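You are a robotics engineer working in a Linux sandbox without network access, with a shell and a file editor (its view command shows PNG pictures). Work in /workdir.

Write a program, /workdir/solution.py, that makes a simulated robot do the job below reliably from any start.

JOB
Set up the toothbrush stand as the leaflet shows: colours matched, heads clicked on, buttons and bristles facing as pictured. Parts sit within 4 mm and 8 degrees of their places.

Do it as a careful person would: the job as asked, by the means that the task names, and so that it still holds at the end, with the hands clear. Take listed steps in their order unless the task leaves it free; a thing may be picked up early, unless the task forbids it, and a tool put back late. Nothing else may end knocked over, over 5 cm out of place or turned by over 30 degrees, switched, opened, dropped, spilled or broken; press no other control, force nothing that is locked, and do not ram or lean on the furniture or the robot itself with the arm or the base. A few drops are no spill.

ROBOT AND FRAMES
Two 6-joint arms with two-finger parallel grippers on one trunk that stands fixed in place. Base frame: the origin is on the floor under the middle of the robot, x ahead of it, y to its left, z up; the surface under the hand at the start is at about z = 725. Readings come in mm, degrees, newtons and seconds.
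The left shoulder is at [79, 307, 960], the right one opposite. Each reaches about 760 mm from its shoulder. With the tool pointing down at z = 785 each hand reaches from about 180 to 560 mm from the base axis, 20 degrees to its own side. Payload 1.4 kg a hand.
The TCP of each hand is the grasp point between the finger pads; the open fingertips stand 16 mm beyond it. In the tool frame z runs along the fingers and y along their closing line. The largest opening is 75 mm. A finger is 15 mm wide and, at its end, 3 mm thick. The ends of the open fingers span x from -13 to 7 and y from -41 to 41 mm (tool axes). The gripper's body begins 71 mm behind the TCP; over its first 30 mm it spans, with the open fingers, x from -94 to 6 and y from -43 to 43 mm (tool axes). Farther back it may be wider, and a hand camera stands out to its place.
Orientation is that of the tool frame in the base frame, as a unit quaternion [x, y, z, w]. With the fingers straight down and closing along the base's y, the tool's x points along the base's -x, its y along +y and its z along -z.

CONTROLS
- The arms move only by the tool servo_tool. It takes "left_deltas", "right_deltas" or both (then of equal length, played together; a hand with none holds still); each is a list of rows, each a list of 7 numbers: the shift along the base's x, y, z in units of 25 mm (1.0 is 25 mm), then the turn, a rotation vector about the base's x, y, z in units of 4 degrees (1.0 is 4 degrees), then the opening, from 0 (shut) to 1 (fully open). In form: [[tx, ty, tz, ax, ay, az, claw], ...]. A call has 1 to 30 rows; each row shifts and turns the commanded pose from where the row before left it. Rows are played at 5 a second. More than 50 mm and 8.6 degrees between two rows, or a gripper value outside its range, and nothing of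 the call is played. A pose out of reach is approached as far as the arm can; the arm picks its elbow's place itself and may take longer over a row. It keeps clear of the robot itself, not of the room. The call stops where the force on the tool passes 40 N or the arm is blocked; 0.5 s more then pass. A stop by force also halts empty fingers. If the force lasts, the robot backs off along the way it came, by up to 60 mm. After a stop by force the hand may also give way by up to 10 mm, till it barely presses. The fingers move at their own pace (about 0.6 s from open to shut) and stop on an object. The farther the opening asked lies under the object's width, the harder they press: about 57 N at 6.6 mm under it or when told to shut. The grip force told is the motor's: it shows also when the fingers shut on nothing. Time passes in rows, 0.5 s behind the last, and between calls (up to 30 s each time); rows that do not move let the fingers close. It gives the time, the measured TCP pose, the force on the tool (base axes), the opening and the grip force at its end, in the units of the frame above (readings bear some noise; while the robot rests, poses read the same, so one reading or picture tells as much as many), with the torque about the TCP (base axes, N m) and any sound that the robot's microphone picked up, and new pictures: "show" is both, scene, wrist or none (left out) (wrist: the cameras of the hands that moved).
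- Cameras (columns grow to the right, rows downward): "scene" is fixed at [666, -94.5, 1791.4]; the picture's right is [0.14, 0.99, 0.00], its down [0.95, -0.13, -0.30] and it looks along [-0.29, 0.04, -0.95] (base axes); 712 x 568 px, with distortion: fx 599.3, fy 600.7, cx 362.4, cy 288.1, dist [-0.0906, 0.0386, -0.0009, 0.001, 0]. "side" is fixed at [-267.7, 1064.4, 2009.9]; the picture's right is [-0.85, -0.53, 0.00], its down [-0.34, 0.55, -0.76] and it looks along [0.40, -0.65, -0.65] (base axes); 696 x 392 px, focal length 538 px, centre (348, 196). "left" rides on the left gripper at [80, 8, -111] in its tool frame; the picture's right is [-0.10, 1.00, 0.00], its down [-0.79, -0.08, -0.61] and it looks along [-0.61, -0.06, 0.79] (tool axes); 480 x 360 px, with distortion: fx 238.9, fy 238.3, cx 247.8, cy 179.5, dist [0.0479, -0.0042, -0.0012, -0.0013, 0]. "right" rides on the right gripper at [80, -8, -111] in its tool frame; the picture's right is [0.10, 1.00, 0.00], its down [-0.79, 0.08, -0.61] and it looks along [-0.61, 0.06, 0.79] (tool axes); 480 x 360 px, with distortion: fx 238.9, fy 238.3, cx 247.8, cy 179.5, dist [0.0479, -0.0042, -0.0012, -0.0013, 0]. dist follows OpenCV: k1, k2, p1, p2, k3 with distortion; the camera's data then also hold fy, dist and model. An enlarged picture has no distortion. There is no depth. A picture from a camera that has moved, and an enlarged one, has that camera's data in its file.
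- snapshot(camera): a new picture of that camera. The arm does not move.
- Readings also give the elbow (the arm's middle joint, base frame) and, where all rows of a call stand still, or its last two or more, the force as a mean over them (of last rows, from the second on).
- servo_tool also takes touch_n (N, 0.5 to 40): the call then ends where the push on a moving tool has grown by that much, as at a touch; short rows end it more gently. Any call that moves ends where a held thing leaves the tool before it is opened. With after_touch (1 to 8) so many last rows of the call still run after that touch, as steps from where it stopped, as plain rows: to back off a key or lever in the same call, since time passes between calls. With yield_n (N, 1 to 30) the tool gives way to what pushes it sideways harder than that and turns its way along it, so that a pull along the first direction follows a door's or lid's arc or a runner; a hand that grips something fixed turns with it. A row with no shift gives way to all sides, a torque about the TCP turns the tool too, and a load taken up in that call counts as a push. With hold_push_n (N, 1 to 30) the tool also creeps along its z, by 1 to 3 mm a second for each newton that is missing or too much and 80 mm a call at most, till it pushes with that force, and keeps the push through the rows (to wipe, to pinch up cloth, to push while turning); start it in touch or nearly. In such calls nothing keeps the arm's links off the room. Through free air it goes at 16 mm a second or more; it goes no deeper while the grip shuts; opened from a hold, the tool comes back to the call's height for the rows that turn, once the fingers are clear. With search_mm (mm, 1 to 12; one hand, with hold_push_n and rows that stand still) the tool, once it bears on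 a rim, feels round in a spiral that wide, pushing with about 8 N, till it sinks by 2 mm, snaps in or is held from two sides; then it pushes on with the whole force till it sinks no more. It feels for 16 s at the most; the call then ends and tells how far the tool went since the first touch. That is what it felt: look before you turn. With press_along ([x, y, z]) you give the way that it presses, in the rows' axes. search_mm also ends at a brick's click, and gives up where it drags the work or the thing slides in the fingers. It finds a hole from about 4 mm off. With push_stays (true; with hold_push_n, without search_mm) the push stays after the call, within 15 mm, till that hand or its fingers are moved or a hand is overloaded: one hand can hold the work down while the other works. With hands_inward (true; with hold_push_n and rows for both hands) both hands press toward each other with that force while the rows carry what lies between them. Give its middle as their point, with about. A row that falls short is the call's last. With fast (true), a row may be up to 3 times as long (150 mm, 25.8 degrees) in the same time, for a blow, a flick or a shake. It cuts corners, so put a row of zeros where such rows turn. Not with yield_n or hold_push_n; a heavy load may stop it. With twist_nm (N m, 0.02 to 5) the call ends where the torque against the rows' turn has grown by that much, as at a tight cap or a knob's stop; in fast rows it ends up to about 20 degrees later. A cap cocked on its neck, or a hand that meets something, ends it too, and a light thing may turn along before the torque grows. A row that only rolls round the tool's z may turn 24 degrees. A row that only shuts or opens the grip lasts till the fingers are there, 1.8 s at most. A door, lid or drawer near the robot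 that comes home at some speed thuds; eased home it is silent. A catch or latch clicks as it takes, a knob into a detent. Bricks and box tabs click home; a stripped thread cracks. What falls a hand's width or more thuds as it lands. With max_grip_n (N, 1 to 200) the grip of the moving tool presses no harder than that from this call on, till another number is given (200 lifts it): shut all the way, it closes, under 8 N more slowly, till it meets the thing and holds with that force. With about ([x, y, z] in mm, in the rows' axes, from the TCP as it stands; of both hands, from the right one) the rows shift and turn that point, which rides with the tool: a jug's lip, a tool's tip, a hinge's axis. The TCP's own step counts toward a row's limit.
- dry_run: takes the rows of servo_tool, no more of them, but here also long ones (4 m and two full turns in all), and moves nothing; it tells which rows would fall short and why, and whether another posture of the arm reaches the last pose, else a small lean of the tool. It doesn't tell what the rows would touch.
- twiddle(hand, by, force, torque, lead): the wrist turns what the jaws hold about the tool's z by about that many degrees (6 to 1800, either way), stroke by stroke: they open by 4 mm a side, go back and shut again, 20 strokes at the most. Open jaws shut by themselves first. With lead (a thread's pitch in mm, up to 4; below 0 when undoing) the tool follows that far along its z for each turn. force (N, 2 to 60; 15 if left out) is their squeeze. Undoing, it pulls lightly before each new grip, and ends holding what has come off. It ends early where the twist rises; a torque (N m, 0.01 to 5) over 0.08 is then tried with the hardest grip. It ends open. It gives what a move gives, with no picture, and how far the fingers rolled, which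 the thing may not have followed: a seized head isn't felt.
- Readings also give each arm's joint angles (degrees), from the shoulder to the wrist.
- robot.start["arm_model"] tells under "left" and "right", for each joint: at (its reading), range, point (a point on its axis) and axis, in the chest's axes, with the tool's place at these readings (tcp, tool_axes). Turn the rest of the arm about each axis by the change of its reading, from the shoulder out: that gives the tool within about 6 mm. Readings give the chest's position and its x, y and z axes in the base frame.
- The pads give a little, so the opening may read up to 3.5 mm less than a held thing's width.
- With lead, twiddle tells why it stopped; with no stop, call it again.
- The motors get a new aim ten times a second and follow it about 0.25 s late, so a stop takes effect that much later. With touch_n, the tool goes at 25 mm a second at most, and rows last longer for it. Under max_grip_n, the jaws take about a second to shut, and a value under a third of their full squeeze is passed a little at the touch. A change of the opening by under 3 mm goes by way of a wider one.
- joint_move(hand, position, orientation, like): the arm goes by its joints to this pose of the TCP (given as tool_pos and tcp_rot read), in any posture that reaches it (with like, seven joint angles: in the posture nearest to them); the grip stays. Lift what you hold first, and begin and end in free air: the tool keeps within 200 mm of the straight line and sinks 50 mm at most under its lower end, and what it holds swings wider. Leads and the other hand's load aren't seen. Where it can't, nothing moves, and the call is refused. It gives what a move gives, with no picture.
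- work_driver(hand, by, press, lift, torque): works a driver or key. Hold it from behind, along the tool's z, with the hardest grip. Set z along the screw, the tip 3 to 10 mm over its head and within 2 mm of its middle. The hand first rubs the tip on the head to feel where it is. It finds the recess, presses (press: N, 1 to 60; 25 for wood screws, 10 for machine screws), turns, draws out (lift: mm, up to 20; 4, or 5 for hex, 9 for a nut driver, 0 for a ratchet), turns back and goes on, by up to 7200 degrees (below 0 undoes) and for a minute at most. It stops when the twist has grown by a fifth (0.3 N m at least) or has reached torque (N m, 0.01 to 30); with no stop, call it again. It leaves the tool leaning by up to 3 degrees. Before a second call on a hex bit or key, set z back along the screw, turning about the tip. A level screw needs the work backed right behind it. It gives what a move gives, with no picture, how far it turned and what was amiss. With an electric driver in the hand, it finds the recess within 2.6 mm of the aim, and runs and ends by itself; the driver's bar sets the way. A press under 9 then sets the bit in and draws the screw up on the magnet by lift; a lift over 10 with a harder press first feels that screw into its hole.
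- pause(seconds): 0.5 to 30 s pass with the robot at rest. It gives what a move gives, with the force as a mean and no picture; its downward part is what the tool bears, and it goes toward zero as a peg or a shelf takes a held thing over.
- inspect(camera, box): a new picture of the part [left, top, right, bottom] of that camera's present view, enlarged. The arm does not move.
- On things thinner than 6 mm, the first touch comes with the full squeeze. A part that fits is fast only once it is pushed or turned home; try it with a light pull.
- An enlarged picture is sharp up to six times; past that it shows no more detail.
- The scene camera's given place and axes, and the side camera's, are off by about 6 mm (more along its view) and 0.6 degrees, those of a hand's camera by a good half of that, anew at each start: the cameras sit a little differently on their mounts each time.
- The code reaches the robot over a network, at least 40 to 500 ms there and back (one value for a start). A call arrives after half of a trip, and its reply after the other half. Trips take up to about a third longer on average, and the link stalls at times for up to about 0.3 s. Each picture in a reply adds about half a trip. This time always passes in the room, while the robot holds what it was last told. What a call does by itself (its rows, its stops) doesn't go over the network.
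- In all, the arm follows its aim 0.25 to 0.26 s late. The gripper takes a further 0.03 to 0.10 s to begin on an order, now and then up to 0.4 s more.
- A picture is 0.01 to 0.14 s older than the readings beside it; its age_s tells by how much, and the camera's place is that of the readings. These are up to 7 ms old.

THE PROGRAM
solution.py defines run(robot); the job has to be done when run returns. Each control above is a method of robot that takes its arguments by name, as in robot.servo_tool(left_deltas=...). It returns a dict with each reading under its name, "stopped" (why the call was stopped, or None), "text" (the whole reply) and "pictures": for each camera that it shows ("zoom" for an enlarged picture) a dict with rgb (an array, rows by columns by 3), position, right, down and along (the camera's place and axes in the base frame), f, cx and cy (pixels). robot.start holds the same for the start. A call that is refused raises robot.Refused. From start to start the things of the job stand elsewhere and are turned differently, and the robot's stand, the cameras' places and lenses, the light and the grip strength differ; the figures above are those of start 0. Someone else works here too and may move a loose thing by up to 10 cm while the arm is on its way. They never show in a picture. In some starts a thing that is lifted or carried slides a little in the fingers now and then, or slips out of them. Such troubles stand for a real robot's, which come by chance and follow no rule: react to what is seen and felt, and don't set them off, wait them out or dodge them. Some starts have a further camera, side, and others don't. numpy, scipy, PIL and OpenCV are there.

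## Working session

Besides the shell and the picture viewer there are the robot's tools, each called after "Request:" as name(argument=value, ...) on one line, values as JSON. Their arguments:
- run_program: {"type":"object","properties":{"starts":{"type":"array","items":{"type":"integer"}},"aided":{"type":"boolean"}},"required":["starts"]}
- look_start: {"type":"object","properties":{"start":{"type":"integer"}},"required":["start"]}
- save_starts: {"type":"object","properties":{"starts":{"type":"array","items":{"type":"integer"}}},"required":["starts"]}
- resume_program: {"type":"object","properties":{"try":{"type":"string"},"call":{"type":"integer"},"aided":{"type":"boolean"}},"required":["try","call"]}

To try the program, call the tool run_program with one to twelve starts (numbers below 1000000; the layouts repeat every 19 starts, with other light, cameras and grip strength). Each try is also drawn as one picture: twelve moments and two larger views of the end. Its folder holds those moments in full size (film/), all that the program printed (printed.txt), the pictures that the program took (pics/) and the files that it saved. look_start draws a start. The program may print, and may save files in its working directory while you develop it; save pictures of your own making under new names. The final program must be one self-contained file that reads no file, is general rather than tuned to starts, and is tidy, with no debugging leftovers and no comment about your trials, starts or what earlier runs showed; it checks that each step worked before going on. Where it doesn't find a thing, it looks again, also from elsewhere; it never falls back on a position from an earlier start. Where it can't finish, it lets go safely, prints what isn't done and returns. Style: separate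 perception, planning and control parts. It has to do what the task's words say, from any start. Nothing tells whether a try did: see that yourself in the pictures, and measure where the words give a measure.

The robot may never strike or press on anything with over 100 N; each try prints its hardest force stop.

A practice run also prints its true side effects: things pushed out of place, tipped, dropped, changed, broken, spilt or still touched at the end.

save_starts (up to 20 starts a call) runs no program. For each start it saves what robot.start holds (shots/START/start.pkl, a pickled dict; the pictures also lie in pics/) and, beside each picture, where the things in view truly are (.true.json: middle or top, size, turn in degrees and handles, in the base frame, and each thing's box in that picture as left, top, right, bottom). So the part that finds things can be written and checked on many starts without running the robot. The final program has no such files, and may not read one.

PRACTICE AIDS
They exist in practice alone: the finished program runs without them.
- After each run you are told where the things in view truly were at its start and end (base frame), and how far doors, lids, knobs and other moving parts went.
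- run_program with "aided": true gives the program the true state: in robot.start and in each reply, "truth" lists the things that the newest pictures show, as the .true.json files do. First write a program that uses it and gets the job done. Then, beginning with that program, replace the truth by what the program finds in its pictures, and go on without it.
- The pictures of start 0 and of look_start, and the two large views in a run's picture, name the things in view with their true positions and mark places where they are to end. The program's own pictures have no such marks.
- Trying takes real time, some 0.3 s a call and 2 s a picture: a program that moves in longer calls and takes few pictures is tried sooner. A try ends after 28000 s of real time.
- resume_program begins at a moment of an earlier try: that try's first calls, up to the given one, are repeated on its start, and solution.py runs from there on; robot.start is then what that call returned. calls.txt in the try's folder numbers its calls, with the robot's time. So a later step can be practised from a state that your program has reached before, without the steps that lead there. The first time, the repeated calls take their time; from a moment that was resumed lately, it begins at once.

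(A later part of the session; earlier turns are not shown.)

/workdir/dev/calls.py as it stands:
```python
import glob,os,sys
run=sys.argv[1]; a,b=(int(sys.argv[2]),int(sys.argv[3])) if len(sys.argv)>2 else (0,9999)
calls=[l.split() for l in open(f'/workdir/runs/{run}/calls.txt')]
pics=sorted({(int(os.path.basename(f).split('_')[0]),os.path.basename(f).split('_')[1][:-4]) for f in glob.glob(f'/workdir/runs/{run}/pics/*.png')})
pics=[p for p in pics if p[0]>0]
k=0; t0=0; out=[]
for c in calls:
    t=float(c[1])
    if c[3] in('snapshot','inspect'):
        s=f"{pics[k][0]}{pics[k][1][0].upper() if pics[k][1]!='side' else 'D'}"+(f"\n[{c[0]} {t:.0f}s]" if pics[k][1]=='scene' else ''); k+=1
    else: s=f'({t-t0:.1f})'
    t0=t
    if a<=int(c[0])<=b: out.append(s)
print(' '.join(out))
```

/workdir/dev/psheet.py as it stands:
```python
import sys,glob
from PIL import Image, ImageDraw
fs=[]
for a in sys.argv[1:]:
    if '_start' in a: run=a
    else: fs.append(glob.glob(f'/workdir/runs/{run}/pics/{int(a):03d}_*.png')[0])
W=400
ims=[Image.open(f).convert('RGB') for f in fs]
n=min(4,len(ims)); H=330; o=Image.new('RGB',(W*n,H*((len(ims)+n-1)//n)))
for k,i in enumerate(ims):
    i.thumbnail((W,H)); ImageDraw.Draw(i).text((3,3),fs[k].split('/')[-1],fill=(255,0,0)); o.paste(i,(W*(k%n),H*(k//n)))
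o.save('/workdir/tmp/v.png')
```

View /workdir/runs/026_start214/film.png

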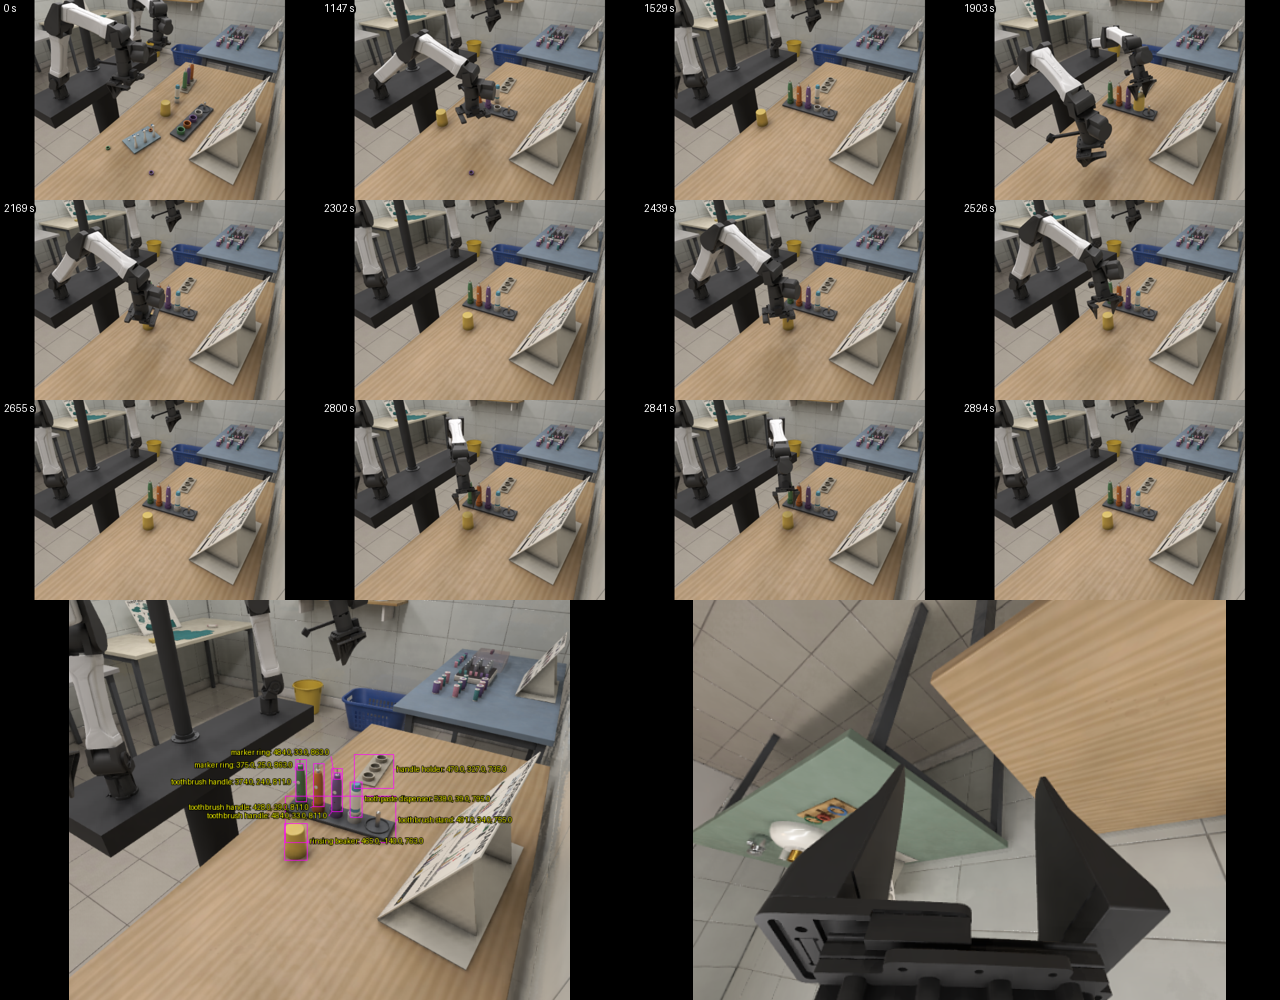

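```bash
cd /workdir; cp -r src tmp/src_026; python dev/calls.py 026_start214 0 330; cat src/64_stand.py; sed -n '/^class Space/,/^def viewpoint/p' src/60_reach.py | sed -n '36,200p'
```

```text
(2.9) 2L 3R (2.5) 6L 7R (1.8) 9L 10R (4.9) (4.0) 14S
[12 18s] 15D (36.7) (2.6) 19R (2.3) 22R 23Z (2.0) 25Z (1.5) 27Z (1.8) 30Z (1.2) 32Z (1.3) (3.3) 36R (3.7) 38R (1.6) (1.0) (2.1) 43R 44Z (4.5) 47R (3.1) 49R 50Z (1.3) 53Z (2.1) 55Z (1.9) 57Z (1.8) (2.3) 61Z (6.0) 64R (3.4) 66R 67Z (1.9) (1.8) (1.3) (1.0) (2.0) 75R 76Z 77S
[64 120s] (17.6) (0.9) 81R (2.6) 83R 84Z (2.0) 86Z (1.4) 89Z (1.8) 91Z (1.3) (6.6) (2.0) 96R (1.5) (1.0) (2.2) 100R 101Z (7.5) 104R 105Z (7.2) (1.6) 109S
[91 180s] 110Z 111Z 112Z 113Z 114Z 115Z 116Z 117Z 118Z 119Z 120Z 121Z 122Z 123Z 124Z 126Z 127Z 128Z 129Z 130Z 131Z 132Z 133Z 134Z 135Z 136Z 137Z 138Z 139Z 140Z 141Z 142Z (3.1) 145L 146R (2.6) 148L 149R (1.9) 151L 152R (4.3) (3.7) 156S
[135 216s] 157D (6.7) 159R 160Z (6.5) 163S
[141 230s] 164Z 165Z 166Z 167Z 168Z 169Z 170Z 171Z 172Z 173Z 174Z 175Z 176Z 177Z 178Z 179Z 180Z 181Z 182Z 184Z 185Z 186Z 187Z 188Z 189Z 190Z 191Z 192Z 193Z 194Z 195Z 196Z (7.5) (2.1) 200R 201Z 202S
[178 261s] (5.9) 204R 205Z (7.0) (1.8) 209S
[184 276s] 210Z 211Z 212Z 213Z 214Z 215Z 216Z 217Z 218Z 219Z 220Z 221Z 222Z 223Z 224Z 225Z 226Z 227Z 228Z 229Z 230Z 231Z 232Z 233Z 234Z 235Z 236Z 237Z 238Z 240Z 241Z 242Z (3.2) 244L 245R (2.5) 247L 248R (1.8) 250L 251R (4.2) (3.7) 255S
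[228 309s] 256D (7.4) (2.6) 259R 260Z (7.2) (3.1) 264S
[236 331s] 265Z 266Z 267Z 268Z 269Z 270Z 271Z 272Z 273Z 274Z 275Z 276Z 277Z 278Z 279Z 280Z 281Z 282Z 283Z 284Z 285Z 286Z 287Z 288Z 289Z 290Z 291Z 292Z 293Z 294Z 296Z 297Z (7.5) (4.8) 300L 301Z 302S
[273 363s] (4.5) 304L 305Z (8.7) 307R 308Z (7.4) (5.2) (6.4) 313S
[283 396s] 314Z 315Z 316Z 317Z 318Z 319Z 320Z 321Z 322Z 323Z 324Z 325Z 326Z 327Z 328Z 329Z 330Z 331Z 332Z 333Z 334Z 335Z 336Z 337Z 338Z 339Z 340Z 341Z 342Z 343Z 344Z 345Z (3.1) 348L 349R (2.6) 351L 352R (1.7) 354L 355R (4.2) (3.7) 358S
[327 433s] 359D (7.4) (3.1)
# =====================================================================
# Planning, part 3: where the stand should be for the hands to reach its
# seats, and how it is slid there. Table poses are (x, y, yaw).
# =====================================================================

DRAG, HOPELESS = 4.0, 25.0                  # the costs of one slide, and of a part that can't be fitted
STAND_RIM = np.array([(x, y, 0) for x in np.linspace(-152.5, 152.5, 21) for y in np.linspace(-40, 40, 7)
                      if abs(x) > 152 or abs(y) > 39])


def on_table(places):
    return shift(places[..., 0], places[..., 1], TABLE_Z) @ turn('z', places[..., 2])


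def table_pose(pose):
    return np.r_[pose[:2, 3], yaw_of(pose)]


def sweep(a, b, count):
    """Poses from table pose a to b, turning the shorter way."""
    change = b - a
    change[..., 2] = wrap(change[..., 2])
    return on_table(a + np.linspace(0, 1, count)[:, None] * change[..., None, :])


def job_costs(scene, seats, open_parts, poses):
    """For each pose of the stand, about what it costs to fit the open parts."""
    stand, total = scene.things['stand'], np.zeros(len(poses))
    fitted = {stand: np.eye(4)}
    few = np.s_[1::2, np.isin(TILTS, (0, 20, 30, 40, 50, 60))]
    for thing, seat in seats.items():
        local = fitted[seat.base] @ seat.local
        if thing in open_parts and thing.known:
            transfer = Transfer(scene, thing, seat)
            tools, own = (local @ transfer.grasps[few]).reshape(-1, 4, 4), transfer.own[few].ravel()
            around = cloud_of([(solid, pose) for each, pose in fitted.items() for solid in each.solids])
            own = own + crowding(hand_gaps(around, tools, GRIPS[thing.kind][1]))
            alive, sources, options = np.isfinite(own), transfer.sources(), []
            easiest = min(HOPELESS / 2, *(costs.min() for costs in sources.values()))
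            for name, source in sources.items():
                source = (source.min(0) + np.zeros(source.shape) if thing.round else source)[few].ravel()[alive]
                lifted = shift(z=seat.depth + 8) @ poses[:, None] @ tools[alive]
                target = own[alive] + strain(scene.hands[name].joints_for(lifted))
                options.append((target + np.minimum(source, easiest + RELAY + 0.6)).min(1, initial=HOPELESS))
            total += np.min(options, axis=0)
        fitted[thing] = local
    return total


class Slides:
    """A roadmap of stand poses, joined by straight slides over the table."""

    def __init__(self, scene, seats, open_parts):
        self.scene, self.stand = scene, scene.things['stand']
        others = [thing for thing in scene.known() if not thing.rides_on(self.stand)]
        self.loose = [thing for thing in others if thing.kind in GRIPS and thing.parent is None
                      and thing.kind != 'handle' and not thing.lying]
        grid = np.stack(np.meshgrid(PLAN_X, PLAN_Y, indexing='ij'), -1)
        self.maps = []
        for group in [[thing for thing in others if thing not in self.loose]] + [[thing] for thing in self.loose]:
            points = cloud_of([item for thing in group for item in thing.placed()])
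            self.maps.append(KDTree(points[:, :2]).query(grid, distance_upper_bound=60)[0].clip(0, 60))
        self.maps[0] = np.minimum(self.maps[0], scene.inland(grid))
        self.maps = np.stack(self.maps, -1).astype(np.float32)

        here, random = table_pose(self.stand.pose), np.random.default_rng(0)
        places = np.vstack([random.normal(here, (70, 70, 35), (1500, 3)),
                            random.uniform((260, -250, -180), (620, 250, 180), (3000, 3))])
        places = places[self._room(on_table(places))[:, 0] > 18]
        self.places = np.vstack([here, random.permutation(places)[:300]])
        self.jobs = job_costs(scene, seats, open_parts, on_table(self.places))
        self.jobs += 2 * np.square(np.maximum(1 - self._room(on_table(self.places))[:, 0] / 45, 0))

    def _room(self, poses):
        """How far the stand at these poses is from the fixed things and from each loose part."""
        cells = ((apply(poses, STAND_RIM)[..., :2] - (PLAN_X[0], PLAN_Y[0])) / 5).round().astype(int)
        cells = cells.clip(0, np.array(self.maps.shape[:2]) - 1)
        return self.maps[cells[..., 0], cells[..., 1]].min(-2)

    def _blocked(self, start, goals):
        """For slides from one place to others: whether the fixed things, and each loose part, are in the way."""
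        room = self._room(sweep(self.places[start], self.places[goals], 21))
        return room.min(-2) < np.minimum(room[..., 0, :] - 2, 15).clip(1, None)

    def grasp(self, start, goal, *gone):
        """Cost, hand and the tool's pose in the stand's frame for one slide; the given parts will be gone."""
        poses = sweep(self.places[start], self.places[goal], 9)
        sockets = shift(np.array(list(SOCKET_X.values())))
        tools = (sockets[:, None, None, None] @ grasps('stand')[:, (TILTS >= 0) & (TILTS <= 60)]).reshape(-1, 4, 4)
        own = np.square(tools[:, 0, 3] / 150) + 0.5 * np.square((np.arccos(-tools[:, 2, 2]) / DEG - 15) / 28)
        own += 0.3 * crowding(hand_gaps(cloud_of([
            (solid, inverse(self.stand.pose) @ pose) for thing in self.scene.known() if thing.rides_on(self.stand)
            for solid, pose in thing.placed()]), tools, GRIPS['stand'][1]))
        options = []
        for name, hand in self.scene.hands.items():
            space = Space(self.scene, name, self.stand, self.scene.hands[OTHER[name]], *gone)
            joints = hand.joints_for(poses[:, None] @ tools)
            costs = own + strain(joints).max(0) + np.where(np.abs(np.diff(joints, axis=0)).max((0, 2)) < 60, 0, np.inf)
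            costs[np.argsort(costs)[60:]] = np.inf
            for pose in poses[::2]:
                costs = np.maximum(costs, space.costs(pose @ tools, GRIPS['stand'][1], LIFT, own + only(costs)))
            options.append((costs.min(), name, tools[costs.argmin()]))
        return cheapest(options)

    def best(self):
        """The slides worth making, each as its start, its goal and the parts that must be put aside first."""
        every = np.arange(len(self.places))
        if self.jobs[0] < self.jobs.min() + DRAG:
            return []
        blocked = np.ones((len(every), len(every), self.maps.shape[-1]), bool)
        blocked[0] = self._blocked(0, every)
        goals = np.argsort(self.jobs)[:40]
        for start in every[1:]:
            blocked[start, goals] = self._blocked(start, goals)
        change = self.places[:, None] - self.places
        edges = DRAG + norm(change[..., :2]) / 500 + np.square(wrap(change[..., 2]) / 120)
        edges = np.where(blocked[..., 0], np.inf, edges + RELAY * blocked[..., 1:].sum(-1))
        checked = set()
        for _ in range(40):
            costs, before = dijkstra(np.where(np.isfinite(edges), edges, 0), indices=0, return_predecessors=True)
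            path = [int((costs + self.jobs).argmin())]
            while path[0]:
                path.insert(0, int(before[path[0]]))
            slides = [(a, b, [thing for thing, hit in zip(self.loose, blocked[a, b, 1:]) if hit])
                      for a, b in zip(path, path[1:])]
            fresh = [slide for slide in slides if slide[:2] not in checked]
            if not fresh:
                return slides
            for a, b, gone in fresh:
                checked.add((a, b))
                edges[a, b] += max(self.grasp(a, b, *gone)[0] - 1.5, 0)
        return slides

    def swept(self, slides):
        return np.vstack([apply(sweep(self.places[a], self.places[b], 21), STAND_RIM).reshape(-1, 3)
                          for a, b, _ in slides])


        """Joint angles along straight lines between corners, close enough together to be checked."""
        pieces = [corners[:1]]
        for a, b in zip(corners, corners[1:]):
            count = int(np.abs(b - a) @ LEVERS / 14) + 1
            pieces.append(np.linspace(a, b, count + 1)[1:])
        return np.vstack(pieces)

    def _routes(self, ends):
        """Routes between two postures by corners above and behind them, the shortest first."""
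        random, rises, corners = np.random.default_rng(0), np.array([25, 50, 80, 120, 170, 230]), []
        for joints, tool in zip(ends, self.hand.frames_at(ends)[-1]):
            inward = unit((ARM_BASE[self.hand.name] - tool[:3, 3]) * (1, 1, 0))
            poses = np.vstack([frame(position=rises[:, None] * (UP + pull * inward)) @ tool for pull in (0, 0.7)]
                              + [tool @ shift(z=-rises[:4])])
            every = np.vstack([self.hand.joints_for(poses), joints + rises[1:, None] * (0, -0.12, 0, 0.04, 0, 0)])
            corners.append(np.vstack([joints, every[np.isfinite(strain(every))]]))
        routes = [np.array([ends[0], a, b, ends[1]]) for a in corners[0] for b in corners[1]]
        for _ in range(300):
            a, b = (each[random.integers(len(each))] for each in corners)
            middle = (a + b) / 2 + random.normal((0, -12, 0, 0, 0, 0), (12, 15, 15, 20, 15, 15))
            if np.isfinite(strain(middle)):
                routes.append(np.array([ends[0], a, middle, b, ends[1]]))
        return sorted(routes, key=lambda route: norm(np.diff(route, axis=0) * LEVERS).sum() + 60 * len(route))

    def _lead(self, joints, opening):
        """Short steps from a posture straight out to where there is room, coming no nearer to anything."""
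        tool, leads = self.hand.frames_at(joints)[-1], []
        for direction in (-tool[:3, 2], unit(UP - tool[:3, 2]), UP):
            steps = self.hand.joints_for(moved(tool, np.arange(8, 121, 8)[:, None] * direction))
            steps = np.vstack([joints, steps[np.minimum.accumulate(np.isfinite(strain(steps)))]])
            gaps = self.gaps(steps, opening, self.hand.held)
            clear = (np.minimum.accumulate(gaps) > gaps[0] - 1.5) & (gaps > ROOM)
            leads += [steps[:clear.argmax() + 1]] if clear.any() else []
        return min(leads, key=len, default=joints[None])

    def _crossing(self, ends, opening):
        """Steps between two postures that keep a margin, except where these do not; longer ones where there is room.
        If it can be, a load stays over the table."""
        places, least = self.hand.frames_at(ends)[-1][:, :3, 3], self.gaps(ends, opening, self.hand.held)
        routes = self._routes(ends)
        for margin, slope, tries, brink in ((FAR - 1, 0.25, 120, 90), (12, 0.15, len(routes), -np.inf)):
            for route in routes[:tries]:
                steps = self._steps(route)
                track = self.hand.frames_at(steps)[-1][:, :3, 3]
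                if self.hand.held and self.inland(track).min() < min(brink, self.inland(places).min() - 10):
                    continue
                apart = cdist(track, places)
                need = np.minimum(margin, (least - np.clip(least / 5, 1, 3) + slope * apart).min(1))
                if len(steps) > 8 and (self.gaps(steps[2::6], opening, self.hand.held) < need[2::6]).any():
                    continue
                gaps = self.gaps(steps, opening, self.hand.held)
                if (gaps >= need).all():
                    roomy = (ndimage.minimum_filter1d(gaps, 7) > FAR - 1) & (apart[:, 1] > 0)
                    return steps[~roomy | (np.arange(len(steps)) % 3 == 0)]
        return None

    def way(self, goal, opening):
        """Joint angles, a row apart, along a short and clear way to the goal."""
        start = self.hand.joints
        direct = np.linspace(start, goal, int(np.abs(goal - start) @ LEVERS / 10) + 2)
        if len(direct) < 10 and (gaps := self.gaps(direct, opening, self.hand.held)).min() > gaps[[0, -1]].min() - 0.5:
            return direct
        out, back = self._lead(start, opening), self._lead(goal, opening)[::-1]
        crossing = self._crossing(np.array([out[-1], back[0]]), opening)
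        return None if crossing is None else np.vstack([out[1:], crossing, back[1:]])


def viewpoint(scene, name, points, shown, ranges, wish):
```

```bash
cd /workdir && python dev/psheet.py 026_start214 14 19 36 38 43 77 81 83 96 100 104 109
```

```text
(no output)
```

View /workdir/tmp/v.png

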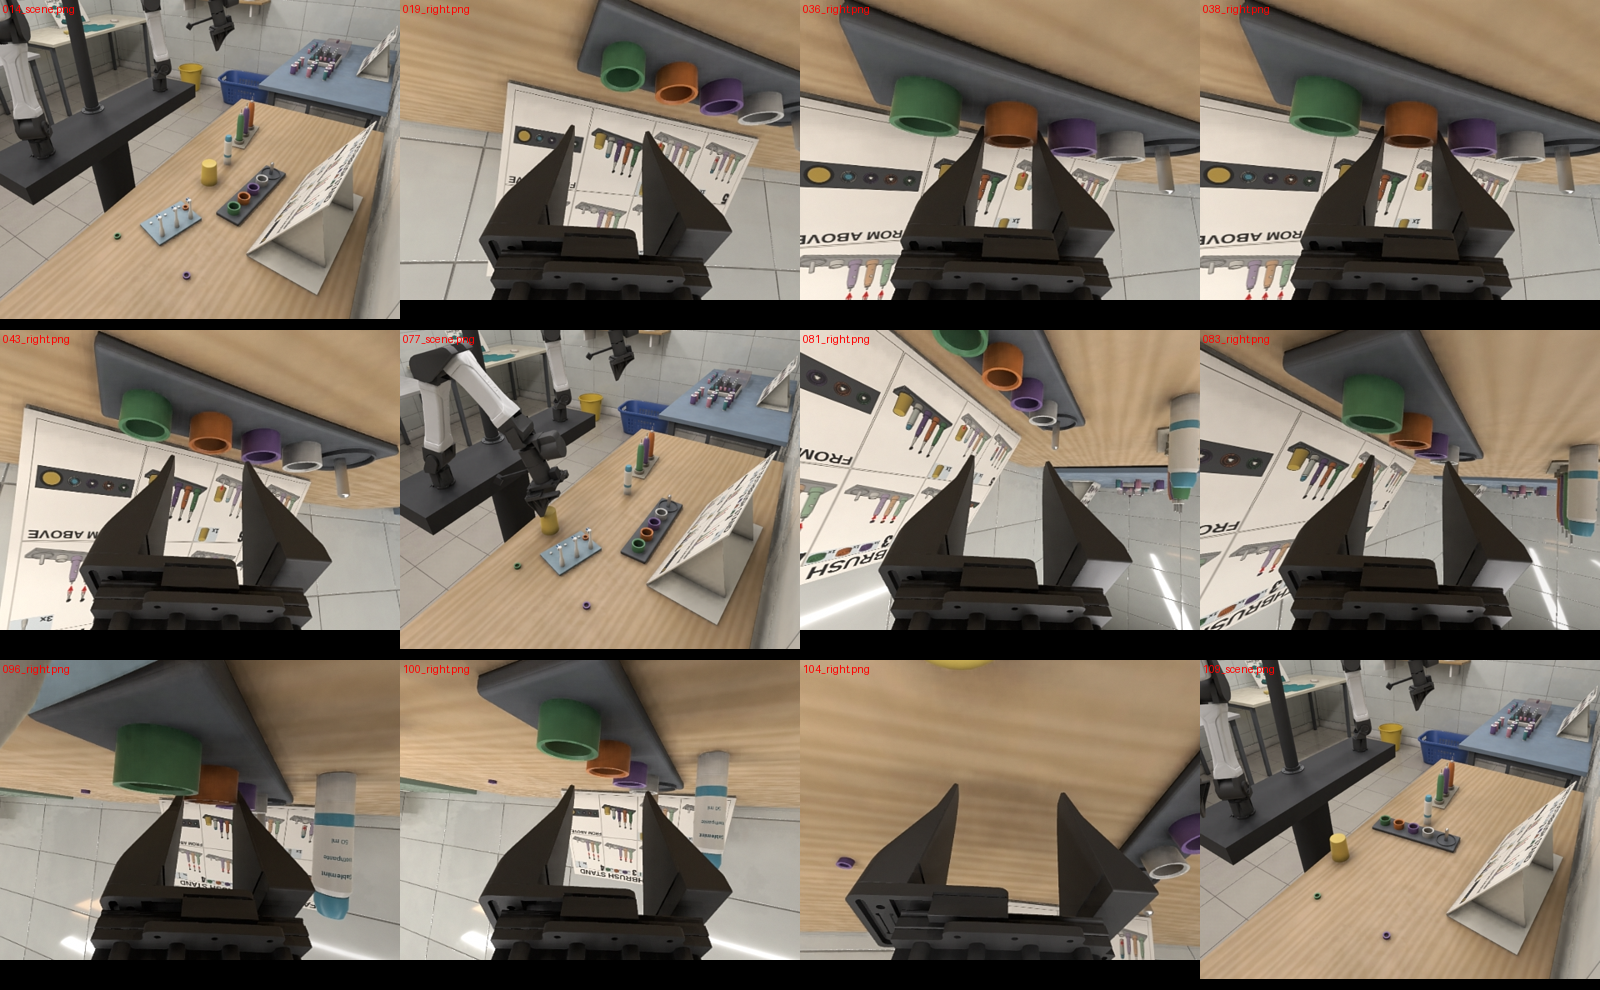

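```bash
cd /workdir && python dev/calls.py 026_start212 380 629; echo; python dev/calls.py 026_start207 80 480
```

```text
422R (3.7) 424R 425Z (2.5) 427Z (2.4) 429Z (1.8) (2.2) 432Z (7.7) (1.3) 435R (3.7) 437R 438Z (4.3) 441L (2.2) 443Z 444Z (1.6) 446Z 447Z (1.7) 449Z 450Z (1.8) 452Z 453Z (1.7) 455Z 456Z (2.9) (1.6) (3.3) (2.3) (1.2) (2.5) 463R 464Z 465S
[422 804s] (8.6) (1.4) (7.7) 469R (3.0) 471R 472Z (2.3) 474Z (1.7) 476Z (2.2) 478Z (1.6) 480Z (2.1) (2.4) 483Z (11.2) (1.2) (1.0) 488S
[444 854s] 489Z (9.6) 491R 492Z (8.2) (4.9) (7.0) (3.1) 497L (2.5) 499L 500Z (2.7) 502Z (1.6) 504Z (2.0) 507Z (1.9) 509Z (1.6) (2.3) 512Z (5.0) 514S
[469 914s] (4.5) 516S
[471 918s] (4.1) 518S
[473 923s] (3.9) 520S
[475 927s] (4.0) 522S
[477 932s] (3.6) 524S
[479 935s] (4.1) 526S
[481 940s] (3.5) 528S
[483 944s] (4.2) (1.2) (1.3) (2.2) 533L 534Z (5.7) 536R (2.5) 538R 539Z (2.6) 541Z (2.2) 543Z (1.6) 545Z (1.6) 547Z (2.2) (2.3) 550Z (6.2) 552R (3.1) 554R (8.5) 557L (1.9) 559Z 560Z (1.7) 562Z 563Z (3.6) (1.2) (1.3) (3.0) (1.1) 569S
[523 1013s] (5.2) 571R 572Z (7.3) (4.3) (7.0) (2.4) 577S
[531 1040s] 578Z (8.1) (1.7) 581R 582Z (7.8) 584R 585Z (5.5) 587R 588Z (9.1) (1.8) (7.0) (4.0) 593L (3.6) 595L 596Z (2.5) 599Z (2.1) 601Z (2.8) 603Z (1.7) (1.9) (1.3) (1.2) (2.5) 609L 610Z 611S
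[564 1115s] (8.9) (1.8) 614R 615Z (6.1) 617L (2.9) 619L 620Z (2.0) 622Z (2.6) 624Z (2.2) 626Z (1.6) 628Z (1.6) 630Z (1.5) (2.3) 633Z (4.7) 635S
[588 1159s] (4.9) 637S
[590 1164s] (4.5) 639S
[592 1169s] (4.5) 641S
[594 1174s] (3.5) 643S
[596 1178s] (4.0) 645S
[598 1182s] (3.5) 647S
[600 1186s] (3.8) 649S
[602 1190s] (4.2) (1.2) (1.3) (2.4) 654L 655Z (7.3) (4.9) (7.0) (1.8) 660S
[613 1222s] 661Z (8.3) (2.3) 664R 665Z (5.1) 667R 668Z (6.3) 670R 671Z (5.0) 673R 674Z (7.6) (1.3)

(2.3) 100Z (1.5) 102Z (2.1) 104Z (1.5) (2.4) 108Z (3.8) (1.0) 111S
[91 164s] 112Z (4.7) 114L 115Z 116L (5.0) 119L 120Z (2.3) 122Z (1.5) 125Z (2.0) 127Z (1.5) (2.2) 130Z (3.4) 132S
[110 200s] (4.0) 134S
[112 205s] (3.9) 136S
[114 209s] (3.7) 138S
[116 213s] (3.2) 140S
[118 216s] (3.5) 142S
[120 220s] (3.4) 144S
[122 224s] (4.0) 146S
[124 228s] (4.2) (1.2) (1.2) (2.2) 151L 152Z (6.9) 155R (2.3) 157R 158Z (2.4) 160Z (1.5) 162Z (2.0) 164Z (1.6) 166Z (1.4) 169Z (1.5) (2.3) 172Z (4.8) 174R (2.8) 176R (4.9) 179L (2.1) 181Z 182Z (1.7) 184Z 185Z (2.1) 187Z 188Z (1.5) 190Z 191Z (2.9) (1.2) (1.2) (2.3) 197R 198Z 199S
[173 297s] (6.4) 201R (1.8) 203R 204Z (2.4) 206Z (1.6) 208Z (2.0) 211Z (1.4) (2.4) 214Z (7.2) (1.2) (5.0) 219R (2.7) 221R (8.0) (2.4) 224L (2.0) 226Z 227Z (2.0) 230Z 231Z (1.5) 233Z 234Z (2.3) 236Z 237Z (1.5) 239Z 240Z (1.5) 242Z 243Z (1.7) 245Z 246Z (1.5) 248Z 249Z (3.0) (1.2) (1.2) (2.2) 255R 256Z 257S
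[227 375s] (4.8) 259L (2.6) 261L 262Z (2.3) 264Z (1.8) 266Z (2.1) 268Z (1.4) (2.2) 271Z (3.4) 274S
[243 398s] (3.9) 276S
[245 402s] (3.8) 278S
[247 406s] (4.0) 280S
[249 411s] (3.4) 282S
[251 415s] (4.2) 284S
[253 419s] (3.7) 286S
[255 423s] (3.7) 288S
[257 427s] (4.0) (1.2) (1.2) (2.2) 293L 294Z (6.0) 296R (3.7) 298R 299Z (1.6) 301Z (2.3) 304Z (2.4) 306Z (1.6) 308Z (1.6) 310Z (1.7) (2.1) 313Z (7.5) (1.6) 316R (3.2) 319R 320Z (5.2) 322L (2.2) 324Z 325Z (2.9) (1.6) (3.0) (1.9) (1.2) (2.5) 332R 333Z 334S
[301 500s] (8.2) (2.8) 337R (3.4) 339R 340Z (2.3) 342Z (2.4) 344Z (1.6) 346Z (1.7) (2.2) 350Z (7.3) (1.2) (7.1) 354R (3.0) 356R 357Z (8.1) (1.6) 361L (2.2) 363Z 364Z (1.8) 366Z 367Z (3.2) (1.6) (2.8) (2.0) (1.2) (2.4) 374R 375Z 376S
[341 578s] (6.3) 378L (3.1) 380L 381Z (1.8) 383Z (2.3) 385Z (2.1) 387Z (1.5) 389Z (1.5) (2.2) 392Z (4.6) 394S
[359 607s] (3.9) 396S
[361 611s] (4.3) 398S
[363 616s] (4.9) 400S
[365 621s] (4.1) 402S
[367 625s] (4.2) 404S
[369 630s] (3.6) 406S
[371 634s] (3.7) 408S
[373 638s] (4.1) (1.2) (1.2) (2.1) 413L 414Z (8.2) 416R (2.7) 418R 419Z (2.4) 421Z (2.1) 423Z (1.5) (2.3) 426Z (7.6) 429R (3.1) 431R (2.3) 433Z (1.5) 435Z (1.5) 437Z (1.6) 439Z (2.9) (1.6) (1.6) (1.4) (1.2) 445Z (1.6) 447Z (2.8) (1.6) (1.8) (1.4) (1.2) 453Z (2.9) (1.6) (1.8) (1.4) (1.4) 460Z (3.1) (1.8) (1.4) (1.2) (2.1) 466R 467Z 468S
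[431 729s] (9.3) (3.8) (2.6) 472R (3.6) 474R 475Z (1.4) 477Z (1.7) 479Z (2.3) 481Z (1.6) 483Z (2.1) 485Z (2.0) (2.2) 488Z (3.5) 491R (3.6) 493R (8.0) (5.2) 496L (2.1) 498Z 499Z (3.4) 501Z 502Z (1.9) 504Z 505Z (1.6) 507Z 508Z (2.7) (1.4) (1.2) (2.4) 513R 514Z 515S
[477 808s] (7.4) (5.2) (6.9)
```

```bash
cd /workdir; ls; wc -l src/*; cat src/64_stand.py
```

```text
dev
pics
runs
shots
solution.py
src
start0
tmp
   186 src/10_geometry.py
   185 src/20_models.py
   172 src/30_belief.py
   374 src/40_vision.py
   491 src/50_scene.py
   250 src/60_reach.py
   220 src/62_transfer.py
   138 src/64_stand.py
   105 src/70_driver.py
   498 src/80_worker.py
   236 src/90_job.py
  2855 total
# =====================================================================
# Planning, part 3: where the stand should be for the hands to reach its
# seats, and how it is slid there. Table poses are (x, y, yaw).
# =====================================================================

DRAG, HOPELESS = 4.0, 25.0                  # the costs of one slide, and of a part that can't be fitted
STAND_RIM = np.array([(x, y, 0) for x in np.linspace(-152.5, 152.5, 21) for y in np.linspace(-40, 40, 7)
                      if abs(x) > 152 or abs(y) > 39])


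def on_table(places):
    return shift(places[..., 0], places[..., 1], TABLE_Z) @ turn('z', places[..., 2])


def table_pose(pose):
    return np.r_[pose[:2, 3], yaw_of(pose)]


def sweep(a, b, count):
    """Poses from table pose a to b, turning the shorter way."""
    change = b - a
    change[..., 2] = wrap(change[..., 2])
    return on_table(a + np.linspace(0, 1, count)[:, None] * change[..., None, :])


def job_costs(scene, seats, open_parts, poses):
    """For each pose of the stand, about what it costs to fit the open parts."""
    stand, total = scene.things['stand'], np.zeros(len(poses))
    fitted = {stand: np.eye(4)}
    few = np.s_[1::2, np.isin(TILTS, (0, 20, 30, 40, 50, 60))]
    for thing, seat in seats.items():
        local = fitted[seat.base] @ seat.local
        if thing in open_parts and thing.known:
            transfer = Transfer(scene, thing, seat)
            tools, own = (local @ transfer.grasps[few]).reshape(-1, 4, 4), transfer.own[few].ravel()
            around = cloud_of([(solid, pose) for each, pose in fitted.items() for solid in each.solids])
            own = own + crowding(hand_gaps(around, tools, GRIPS[thing.kind][1]))
            alive, sources, options = np.isfinite(own), transfer.sources(), []
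            easiest = min(HOPELESS / 2, *(costs.min() for costs in sources.values()))
            for name, source in sources.items():
                source = (source.min(0) + np.zeros(source.shape) if thing.round else source)[few].ravel()[alive]
                lifted = shift(z=seat.depth + 8) @ poses[:, None] @ tools[alive]
                target = own[alive] + strain(scene.hands[name].joints_for(lifted))
                options.append((target + np.minimum(source, easiest + RELAY + 0.6)).min(1, initial=HOPELESS))
            total += np.min(options, axis=0)
        fitted[thing] = local
    return total


class Slides:
    """A roadmap of stand poses, joined by straight slides over the table."""

    def __init__(self, scene, seats, open_parts):
        self.scene, self.stand = scene, scene.things['stand']
        others = [thing for thing in scene.known() if not thing.rides_on(self.stand)]
        self.loose = [thing for thing in others if thing.kind in GRIPS and thing.parent is None
                      and thing.kind != 'handle' and not thing.lying]
        grid = np.stack(np.meshgrid(PLAN_X, PLAN_Y, indexing='ij'), -1)
        self.maps = []
        for group in [[thing for thing in others if thing not in self.loose]] + [[thing] for thing in self.loose]:
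            points = cloud_of([item for thing in group for item in thing.placed()])
            self.maps.append(KDTree(points[:, :2]).query(grid, distance_upper_bound=60)[0].clip(0, 60))
        self.maps[0] = np.minimum(self.maps[0], scene.inland(grid))
        self.maps = np.stack(self.maps, -1).astype(np.float32)

        here, random = table_pose(self.stand.pose), np.random.default_rng(0)
        places = np.vstack([random.normal(here, (70, 70, 35), (1500, 3)),
                            random.uniform((260, -250, -180), (620, 250, 180), (3000, 3))])
        places = places[self._room(on_table(places))[:, 0] > 18]
        self.places = np.vstack([here, random.permutation(places)[:300]])
        self.jobs = job_costs(scene, seats, open_parts, on_table(self.places))
        self.jobs += 2 * np.square(np.maximum(1 - self._room(on_table(self.places))[:, 0] / 45, 0))

    def _room(self, poses):
        """How far the stand at these poses is from the fixed things and from each loose part."""
        cells = ((apply(poses, STAND_RIM)[..., :2] - (PLAN_X[0], PLAN_Y[0])) / 5).round().astype(int)
        cells = cells.clip(0, np.array(self.maps.shape[:2]) - 1)
        return self.maps[cells[..., 0], cells[..., 1]].min(-2)

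    def _blocked(self, start, goals):
        """For slides from one place to others: whether the fixed things, and each loose part, are in the way."""
        room = self._room(sweep(self.places[start], self.places[goals], 21))
        return room.min(-2) < np.minimum(room[..., 0, :] - 2, 15).clip(1, None)

    def grasp(self, start, goal, *gone):
        """Cost, hand and the tool's pose in the stand's frame for one slide; the given parts will be gone."""
        poses = sweep(self.places[start], self.places[goal], 9)
        sockets = shift(np.array(list(SOCKET_X.values())))
        tools = (sockets[:, None, None, None] @ grasps('stand')[:, (TILTS >= 0) & (TILTS <= 60)]).reshape(-1, 4, 4)
        own = np.square(tools[:, 0, 3] / 150) + 0.5 * np.square((np.arccos(-tools[:, 2, 2]) / DEG - 15) / 28)
        own += 0.3 * crowding(hand_gaps(cloud_of([
            (solid, inverse(self.stand.pose) @ pose) for thing in self.scene.known() if thing.rides_on(self.stand)
            for solid, pose in thing.placed()]), tools, GRIPS['stand'][1]))
        options = []
        for name, hand in self.scene.hands.items():
            space = Space(self.scene, name, self.stand, self.scene.hands[OTHER[name]], *gone)
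            joints = hand.joints_for(poses[:, None] @ tools)
            costs = own + strain(joints).max(0) + np.where(np.abs(np.diff(joints, axis=0)).max((0, 2)) < 60, 0, np.inf)
            costs[np.argsort(costs)[60:]] = np.inf
            for pose in poses[::2]:
                costs = np.maximum(costs, space.costs(pose @ tools, GRIPS['stand'][1], LIFT, own + only(costs)))
            options.append((costs.min(), name, tools[costs.argmin()]))
        return cheapest(options)

    def best(self):
        """The slides worth making, each as its start, its goal and the parts that must be put aside first."""
        every = np.arange(len(self.places))
        if self.jobs[0] < self.jobs.min() + DRAG:
            return []
        blocked = np.ones((len(every), len(every), self.maps.shape[-1]), bool)
        blocked[0] = self._blocked(0, every)
        goals = np.argsort(self.jobs)[:40]
        for start in every[1:]:
            blocked[start, goals] = self._blocked(start, goals)
        change = self.places[:, None] - self.places
        edges = DRAG + norm(change[..., :2]) / 500 + np.square(wrap(change[..., 2]) / 120)
        edges = np.where(blocked[..., 0], np.inf, edges + RELAY * blocked[..., 1:].sum(-1))
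        checked = set()
        for _ in range(40):
            costs, before = dijkstra(np.where(np.isfinite(edges), edges, 0), indices=0, return_predecessors=True)
            path = [int((costs + self.jobs).argmin())]
            while path[0]:
                path.insert(0, int(before[path[0]]))
            slides = [(a, b, [thing for thing, hit in zip(self.loose, blocked[a, b, 1:]) if hit])
                      for a, b in zip(path, path[1:])]
            fresh = [slide for slide in slides if slide[:2] not in checked]
            if not fresh:
                return slides
            for a, b, gone in fresh:
                checked.add((a, b))
                edges[a, b] += max(self.grasp(a, b, *gone)[0] - 1.5, 0)
        return slides

    def swept(self, slides):
        return np.vstack([apply(sweep(self.places[a], self.places[b], 21), STAND_RIM).reshape(-1, 3)
                          for a, b, _ in slides])
```

```bash
cd /workdir; cat src/90_job.py
```

```text
# =====================================================================
# The job: the leaflet's steps in their order, each checked by sight.
# =====================================================================

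UNDER = {'ring': ('handle',), 'head': ('handle', 'ring')}       # the parts that must be in their seats first


class Job:
    def __init__(self, robot):
        self.worker = Worker(robot)
        self.scene, self.things = self.worker.scene, self.worker.scene.things
        self.seats = {thing: seat for step in leaflet_steps(self.things) for thing, seat in step.items()}
        self.given_up, self.shaken, self.moves = set(), False, 0

    # ----- what is done -----

    def in_seat(self, thing):
        """Whether the part is in or on its seat, whichever way it faces."""
        seat = self.seats[thing]
        if thing.lost or seat.base.lost or thing.held:
            return False
        error = inverse(seat.pose) @ thing.pose
        height, lean = {'head': (12, 7), 'ring': (3.5, 7)}.get(thing.kind, (3.5, 4.5))
        return norm(error[:2, 3]) < 3.5 and abs(error[2, 3]) < height and lean_of(error) < lean

    def seated(self, thing):
        if not self.in_seat(thing) or (thing.kind == 'head' and thing not in self.worker.clicked):
            return False
        return thing.round or (thing.faced and abs(yaw_of(inverse(self.seats[thing].pose) @ thing.pose)) < YAW_LIMIT)

    def open_parts(self):
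        return [thing for thing in self.seats if not self.seated(thing)]

    # ----- looking -----

    def find(self, thing):
        """Looks again, from ever other sides, until it is known where the thing is and whether it stands."""
        worker, tried = self.worker, [np.array([1.0, 0, 0])]

        def look_there():
            known = np.transpose(tried + [clue.side(thing.pose) for clue in thing.clues])
            points = apply(thing.pose, np.array([solid.centre for solid in thing.solids]))
            way = worker.look_at(thing, points, (200, 400), lambda ways: 10 * (
                np.maximum((ways @ known).max(1) - 0.7, 0) + np.maximum(0.55 - ways[:, 2], 0)))
            tried.extend([] if way is None else [way])

        def look_in_seat():
            if worker.expect_in_seat(thing, self.seats.get(thing)) or thing.parent:
                look_there()

        def look_over():
            self.scene.belief.hang(thing, None)
            worker.look_over_table(thing)

        def confirm():
            count = self.scene.count
            worker.driver.look_closely('scene', thing.surroundings(), search=True)
            for _ in range(3):
                if thing.glimpsed and not thing.lost:
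                    count = self.scene.count
                    look_there()
            if thing.glimpsed:
                thing.question(count)
                thing.refuted += [thing.pose] if thing.lost else []

        looks = [look_over, worker.look_around]
        if thing.seen:
            looks = [look_there] * thing.known + [look_in_seat, *looks, look_there, look_over, look_there]
        for look in looks:
            if thing.lost:
                look()
            if thing.glimpsed and not thing.lost:
                confirm()
                thing.glimpsed = False
        thing.clues, thing.refuted = [], []
        if thing.lost:
            thing.known = False
            raise Trouble(f'the {thing.name} is not to be found')

    def refresh(self, *needed):
        """Finds the needed things, and all that have gone missing."""
        for thing in self.things.values():
            if (thing.known or thing in needed) and (thing.lost or thing.glimpsed) and not thing.held:
                self.find(thing)

    def find_front(self, thing):
        """Looks at a standing part from its sides until its button or bristles show."""
        tried = [np.array([1.0, 0, 0])]
        for _ in range(4):
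            if not thing.faced and not thing.lost:
                way = self.worker.look_at(thing, apply(thing.pose, thing.solids[-1].centre[None] * UP), (150, 320),
                                          lambda ways: 3 * (ways @ np.transpose(tried)).max(1) + 2 * ways[:, 2] ** 2)
                tried.extend([] if way is None else [way])

    def check_front(self, thing):
        """Makes sure which way a part in its seat faces."""
        for attempt in range(4):
            self.find_front(thing)
            if not thing.faced or self.scene.belief.doubt(thing, self.things['stand'])[5, 5] < (YAW_DOUBT * DEG) ** 2:
                return
            self.worker.look_at_front(thing, attempt)

    # ----- acting -----

    def carry(self, thing, seat, keep_clear=np.zeros((0, 3))):
        """One move of a part: into its seat, or to a spot on the table."""
        if not thing.held:
            if thing.lying:
                self.scene.settle(thing)
            transfer = Transfer(self.scene, thing, seat, keep_clear)
            cost, *taking = transfer.taking()
            if np.isfinite(cost):
                self.worker.take(thing, *taking)
            elif thing.kind == 'ring' and np.isfinite((drawing := transfer.drawing())[0]):
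                return self.worker.draw_in(thing, *drawing[1:])
            elif seat and (neighbour := transfer.neighbour()):
                return self.carry(neighbour, None, apply(shift(*thing.pose[:3, 3]), 90 * CORNERS))
            else:
                raise Trouble(f'the hands can\'t bring the {thing.name} to its place')
        transfer = Transfer(self.scene, thing, None if thing.parent.insecure else seat, keep_clear)
        cost, place = transfer.setting()
        if not np.isfinite(cost):
            cost, place = transfer.laying() if thing.lying else Transfer(self.scene, thing, None, keep_clear).setting()
        if not np.isfinite(cost):
            raise Trouble(f'no place for the {thing.name}')
        self.worker.put(thing, place)

    def advance(self, thing):
        """Looks at how things stand and makes the next move for this part; False once none is needed."""
        seat = self.seats[thing]
        self.refresh(self.things['stand'], seat.base, thing)
        if self.in_seat(thing):
            if thing.parent is not seat.base:
                self.scene.belief.hang(thing, seat.base)
            if not thing.round:
                self.check_front(thing)
            if self.seated(thing):
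                return thing.kind == 'head' and seat.base not in self.given_up and self.advance(seat.base)
            cost, *twisting = Transfer(self.scene, thing, seat).twisting()
            if not np.isfinite(cost) or not thing.faced:
                raise Trouble(f'the {thing.name} can\'t be turned to face the right way')
            self.worker.twist(thing, seat, *twisting)
        else:
            if not thing.held:
                for kind in UNDER.get(thing.kind, ()):
                    if not self.in_seat(part := self.things[f'{seat.base.label} {kind}']):
                        return self.advance(part) or True
                if not thing.lying:
                    self.find_front(thing)
            self.carry(thing, seat)
        self.worker.driver.look('scene')
        self.moves += 1
        return True

    def persist(self, act):
        """Acts until the act asks for no further turn; after trouble it begins again from what is seen then."""
        troubles = []
        for _ in range(16):
            try:
                if self.shaken:
                    self.worker.recover(self.seats)
                    self.shaken = False
                if not act():
                    return True
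            except Exception as trouble:            # a failed computation, too, is met by looking anew
                print(f'Trouble: {trouble}.')
                self.shaken = True
                troubles.append(str(trouble))
                if troubles.count(str(trouble)) > (1 if 'found' in str(trouble) else 3):
                    break
        return False

    def arrange_stand(self):
        """Slides the stand to where the hands reach its seats, if that is worth it."""
        self.refresh(self.things['stand'])
        self.put_down()
        for thing in self.scene.known('handle'):
            self.find_front(thing)
        slides = Slides(self.scene, self.seats, self.open_parts())
        path = slides.best()
        for start, goal, in_the_way in path:
            for thing in in_the_way:
                self.carry(thing, None, slides.swept(path))
            cost, name, grasp = slides.grasp(start, goal)
            if not np.isfinite(cost):
                raise Trouble('the stand can\'t be gripped')
            self.worker.slide(name, grasp, slides.places[goal])

    def put_down(self):
        """Sets what the hands still hold on a free spot of the table."""
        for hand in self.worker.hands.values():
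            if hand.held:
                self.carry(hand.held, None)

    def free_hands(self):
        if not self.persist(self.put_down):
            self.persist(self.worker.let_go)

    def fit_all(self):
        for thing, seat in self.seats.items():
            if seat.base.known and thing not in self.given_up and not self.persist(lambda: self.advance(thing)):
                self.given_up.add(thing)
                self.free_hands()

    def inspect(self):
        """Doubts all that was fitted, and looks at it anew with the arms aside."""
        self.worker.stand_back()
        for thing in self.seats:
            if self.in_seat(thing):
                self.scene.belief.loosen(thing, spread(0.3, 0.5, 0.3, 3))
        self.worker.driver.look('scene')
        whole = np.vstack([thing.span() for thing in (self.things['stand'], *self.seats)])
        self.worker.driver.look_closely('scene', whole)

    def run(self):
        self.persist(self.worker.look_around)
        for thing in self.things.values():
            if thing.kind != 'leaflet' and thing.lost:
                self.persist(lambda: self.find(thing))
        self.persist(self.arrange_stand)
        self.free_hands()
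        self.fit_all()
        self.given_up.clear()
        for _ in range(3):
            moves = self.moves
            self.persist(self.inspect)
            self.fit_all()
            if self.moves == moves:
                break
        self.persist(self.worker.stand_back)
        left = ', '.join(thing.name for thing in self.open_parts())
        print(f'Not done: {left}.' if left else 'The stand is set up.')


def run(robot):
    Job(robot).run()
```

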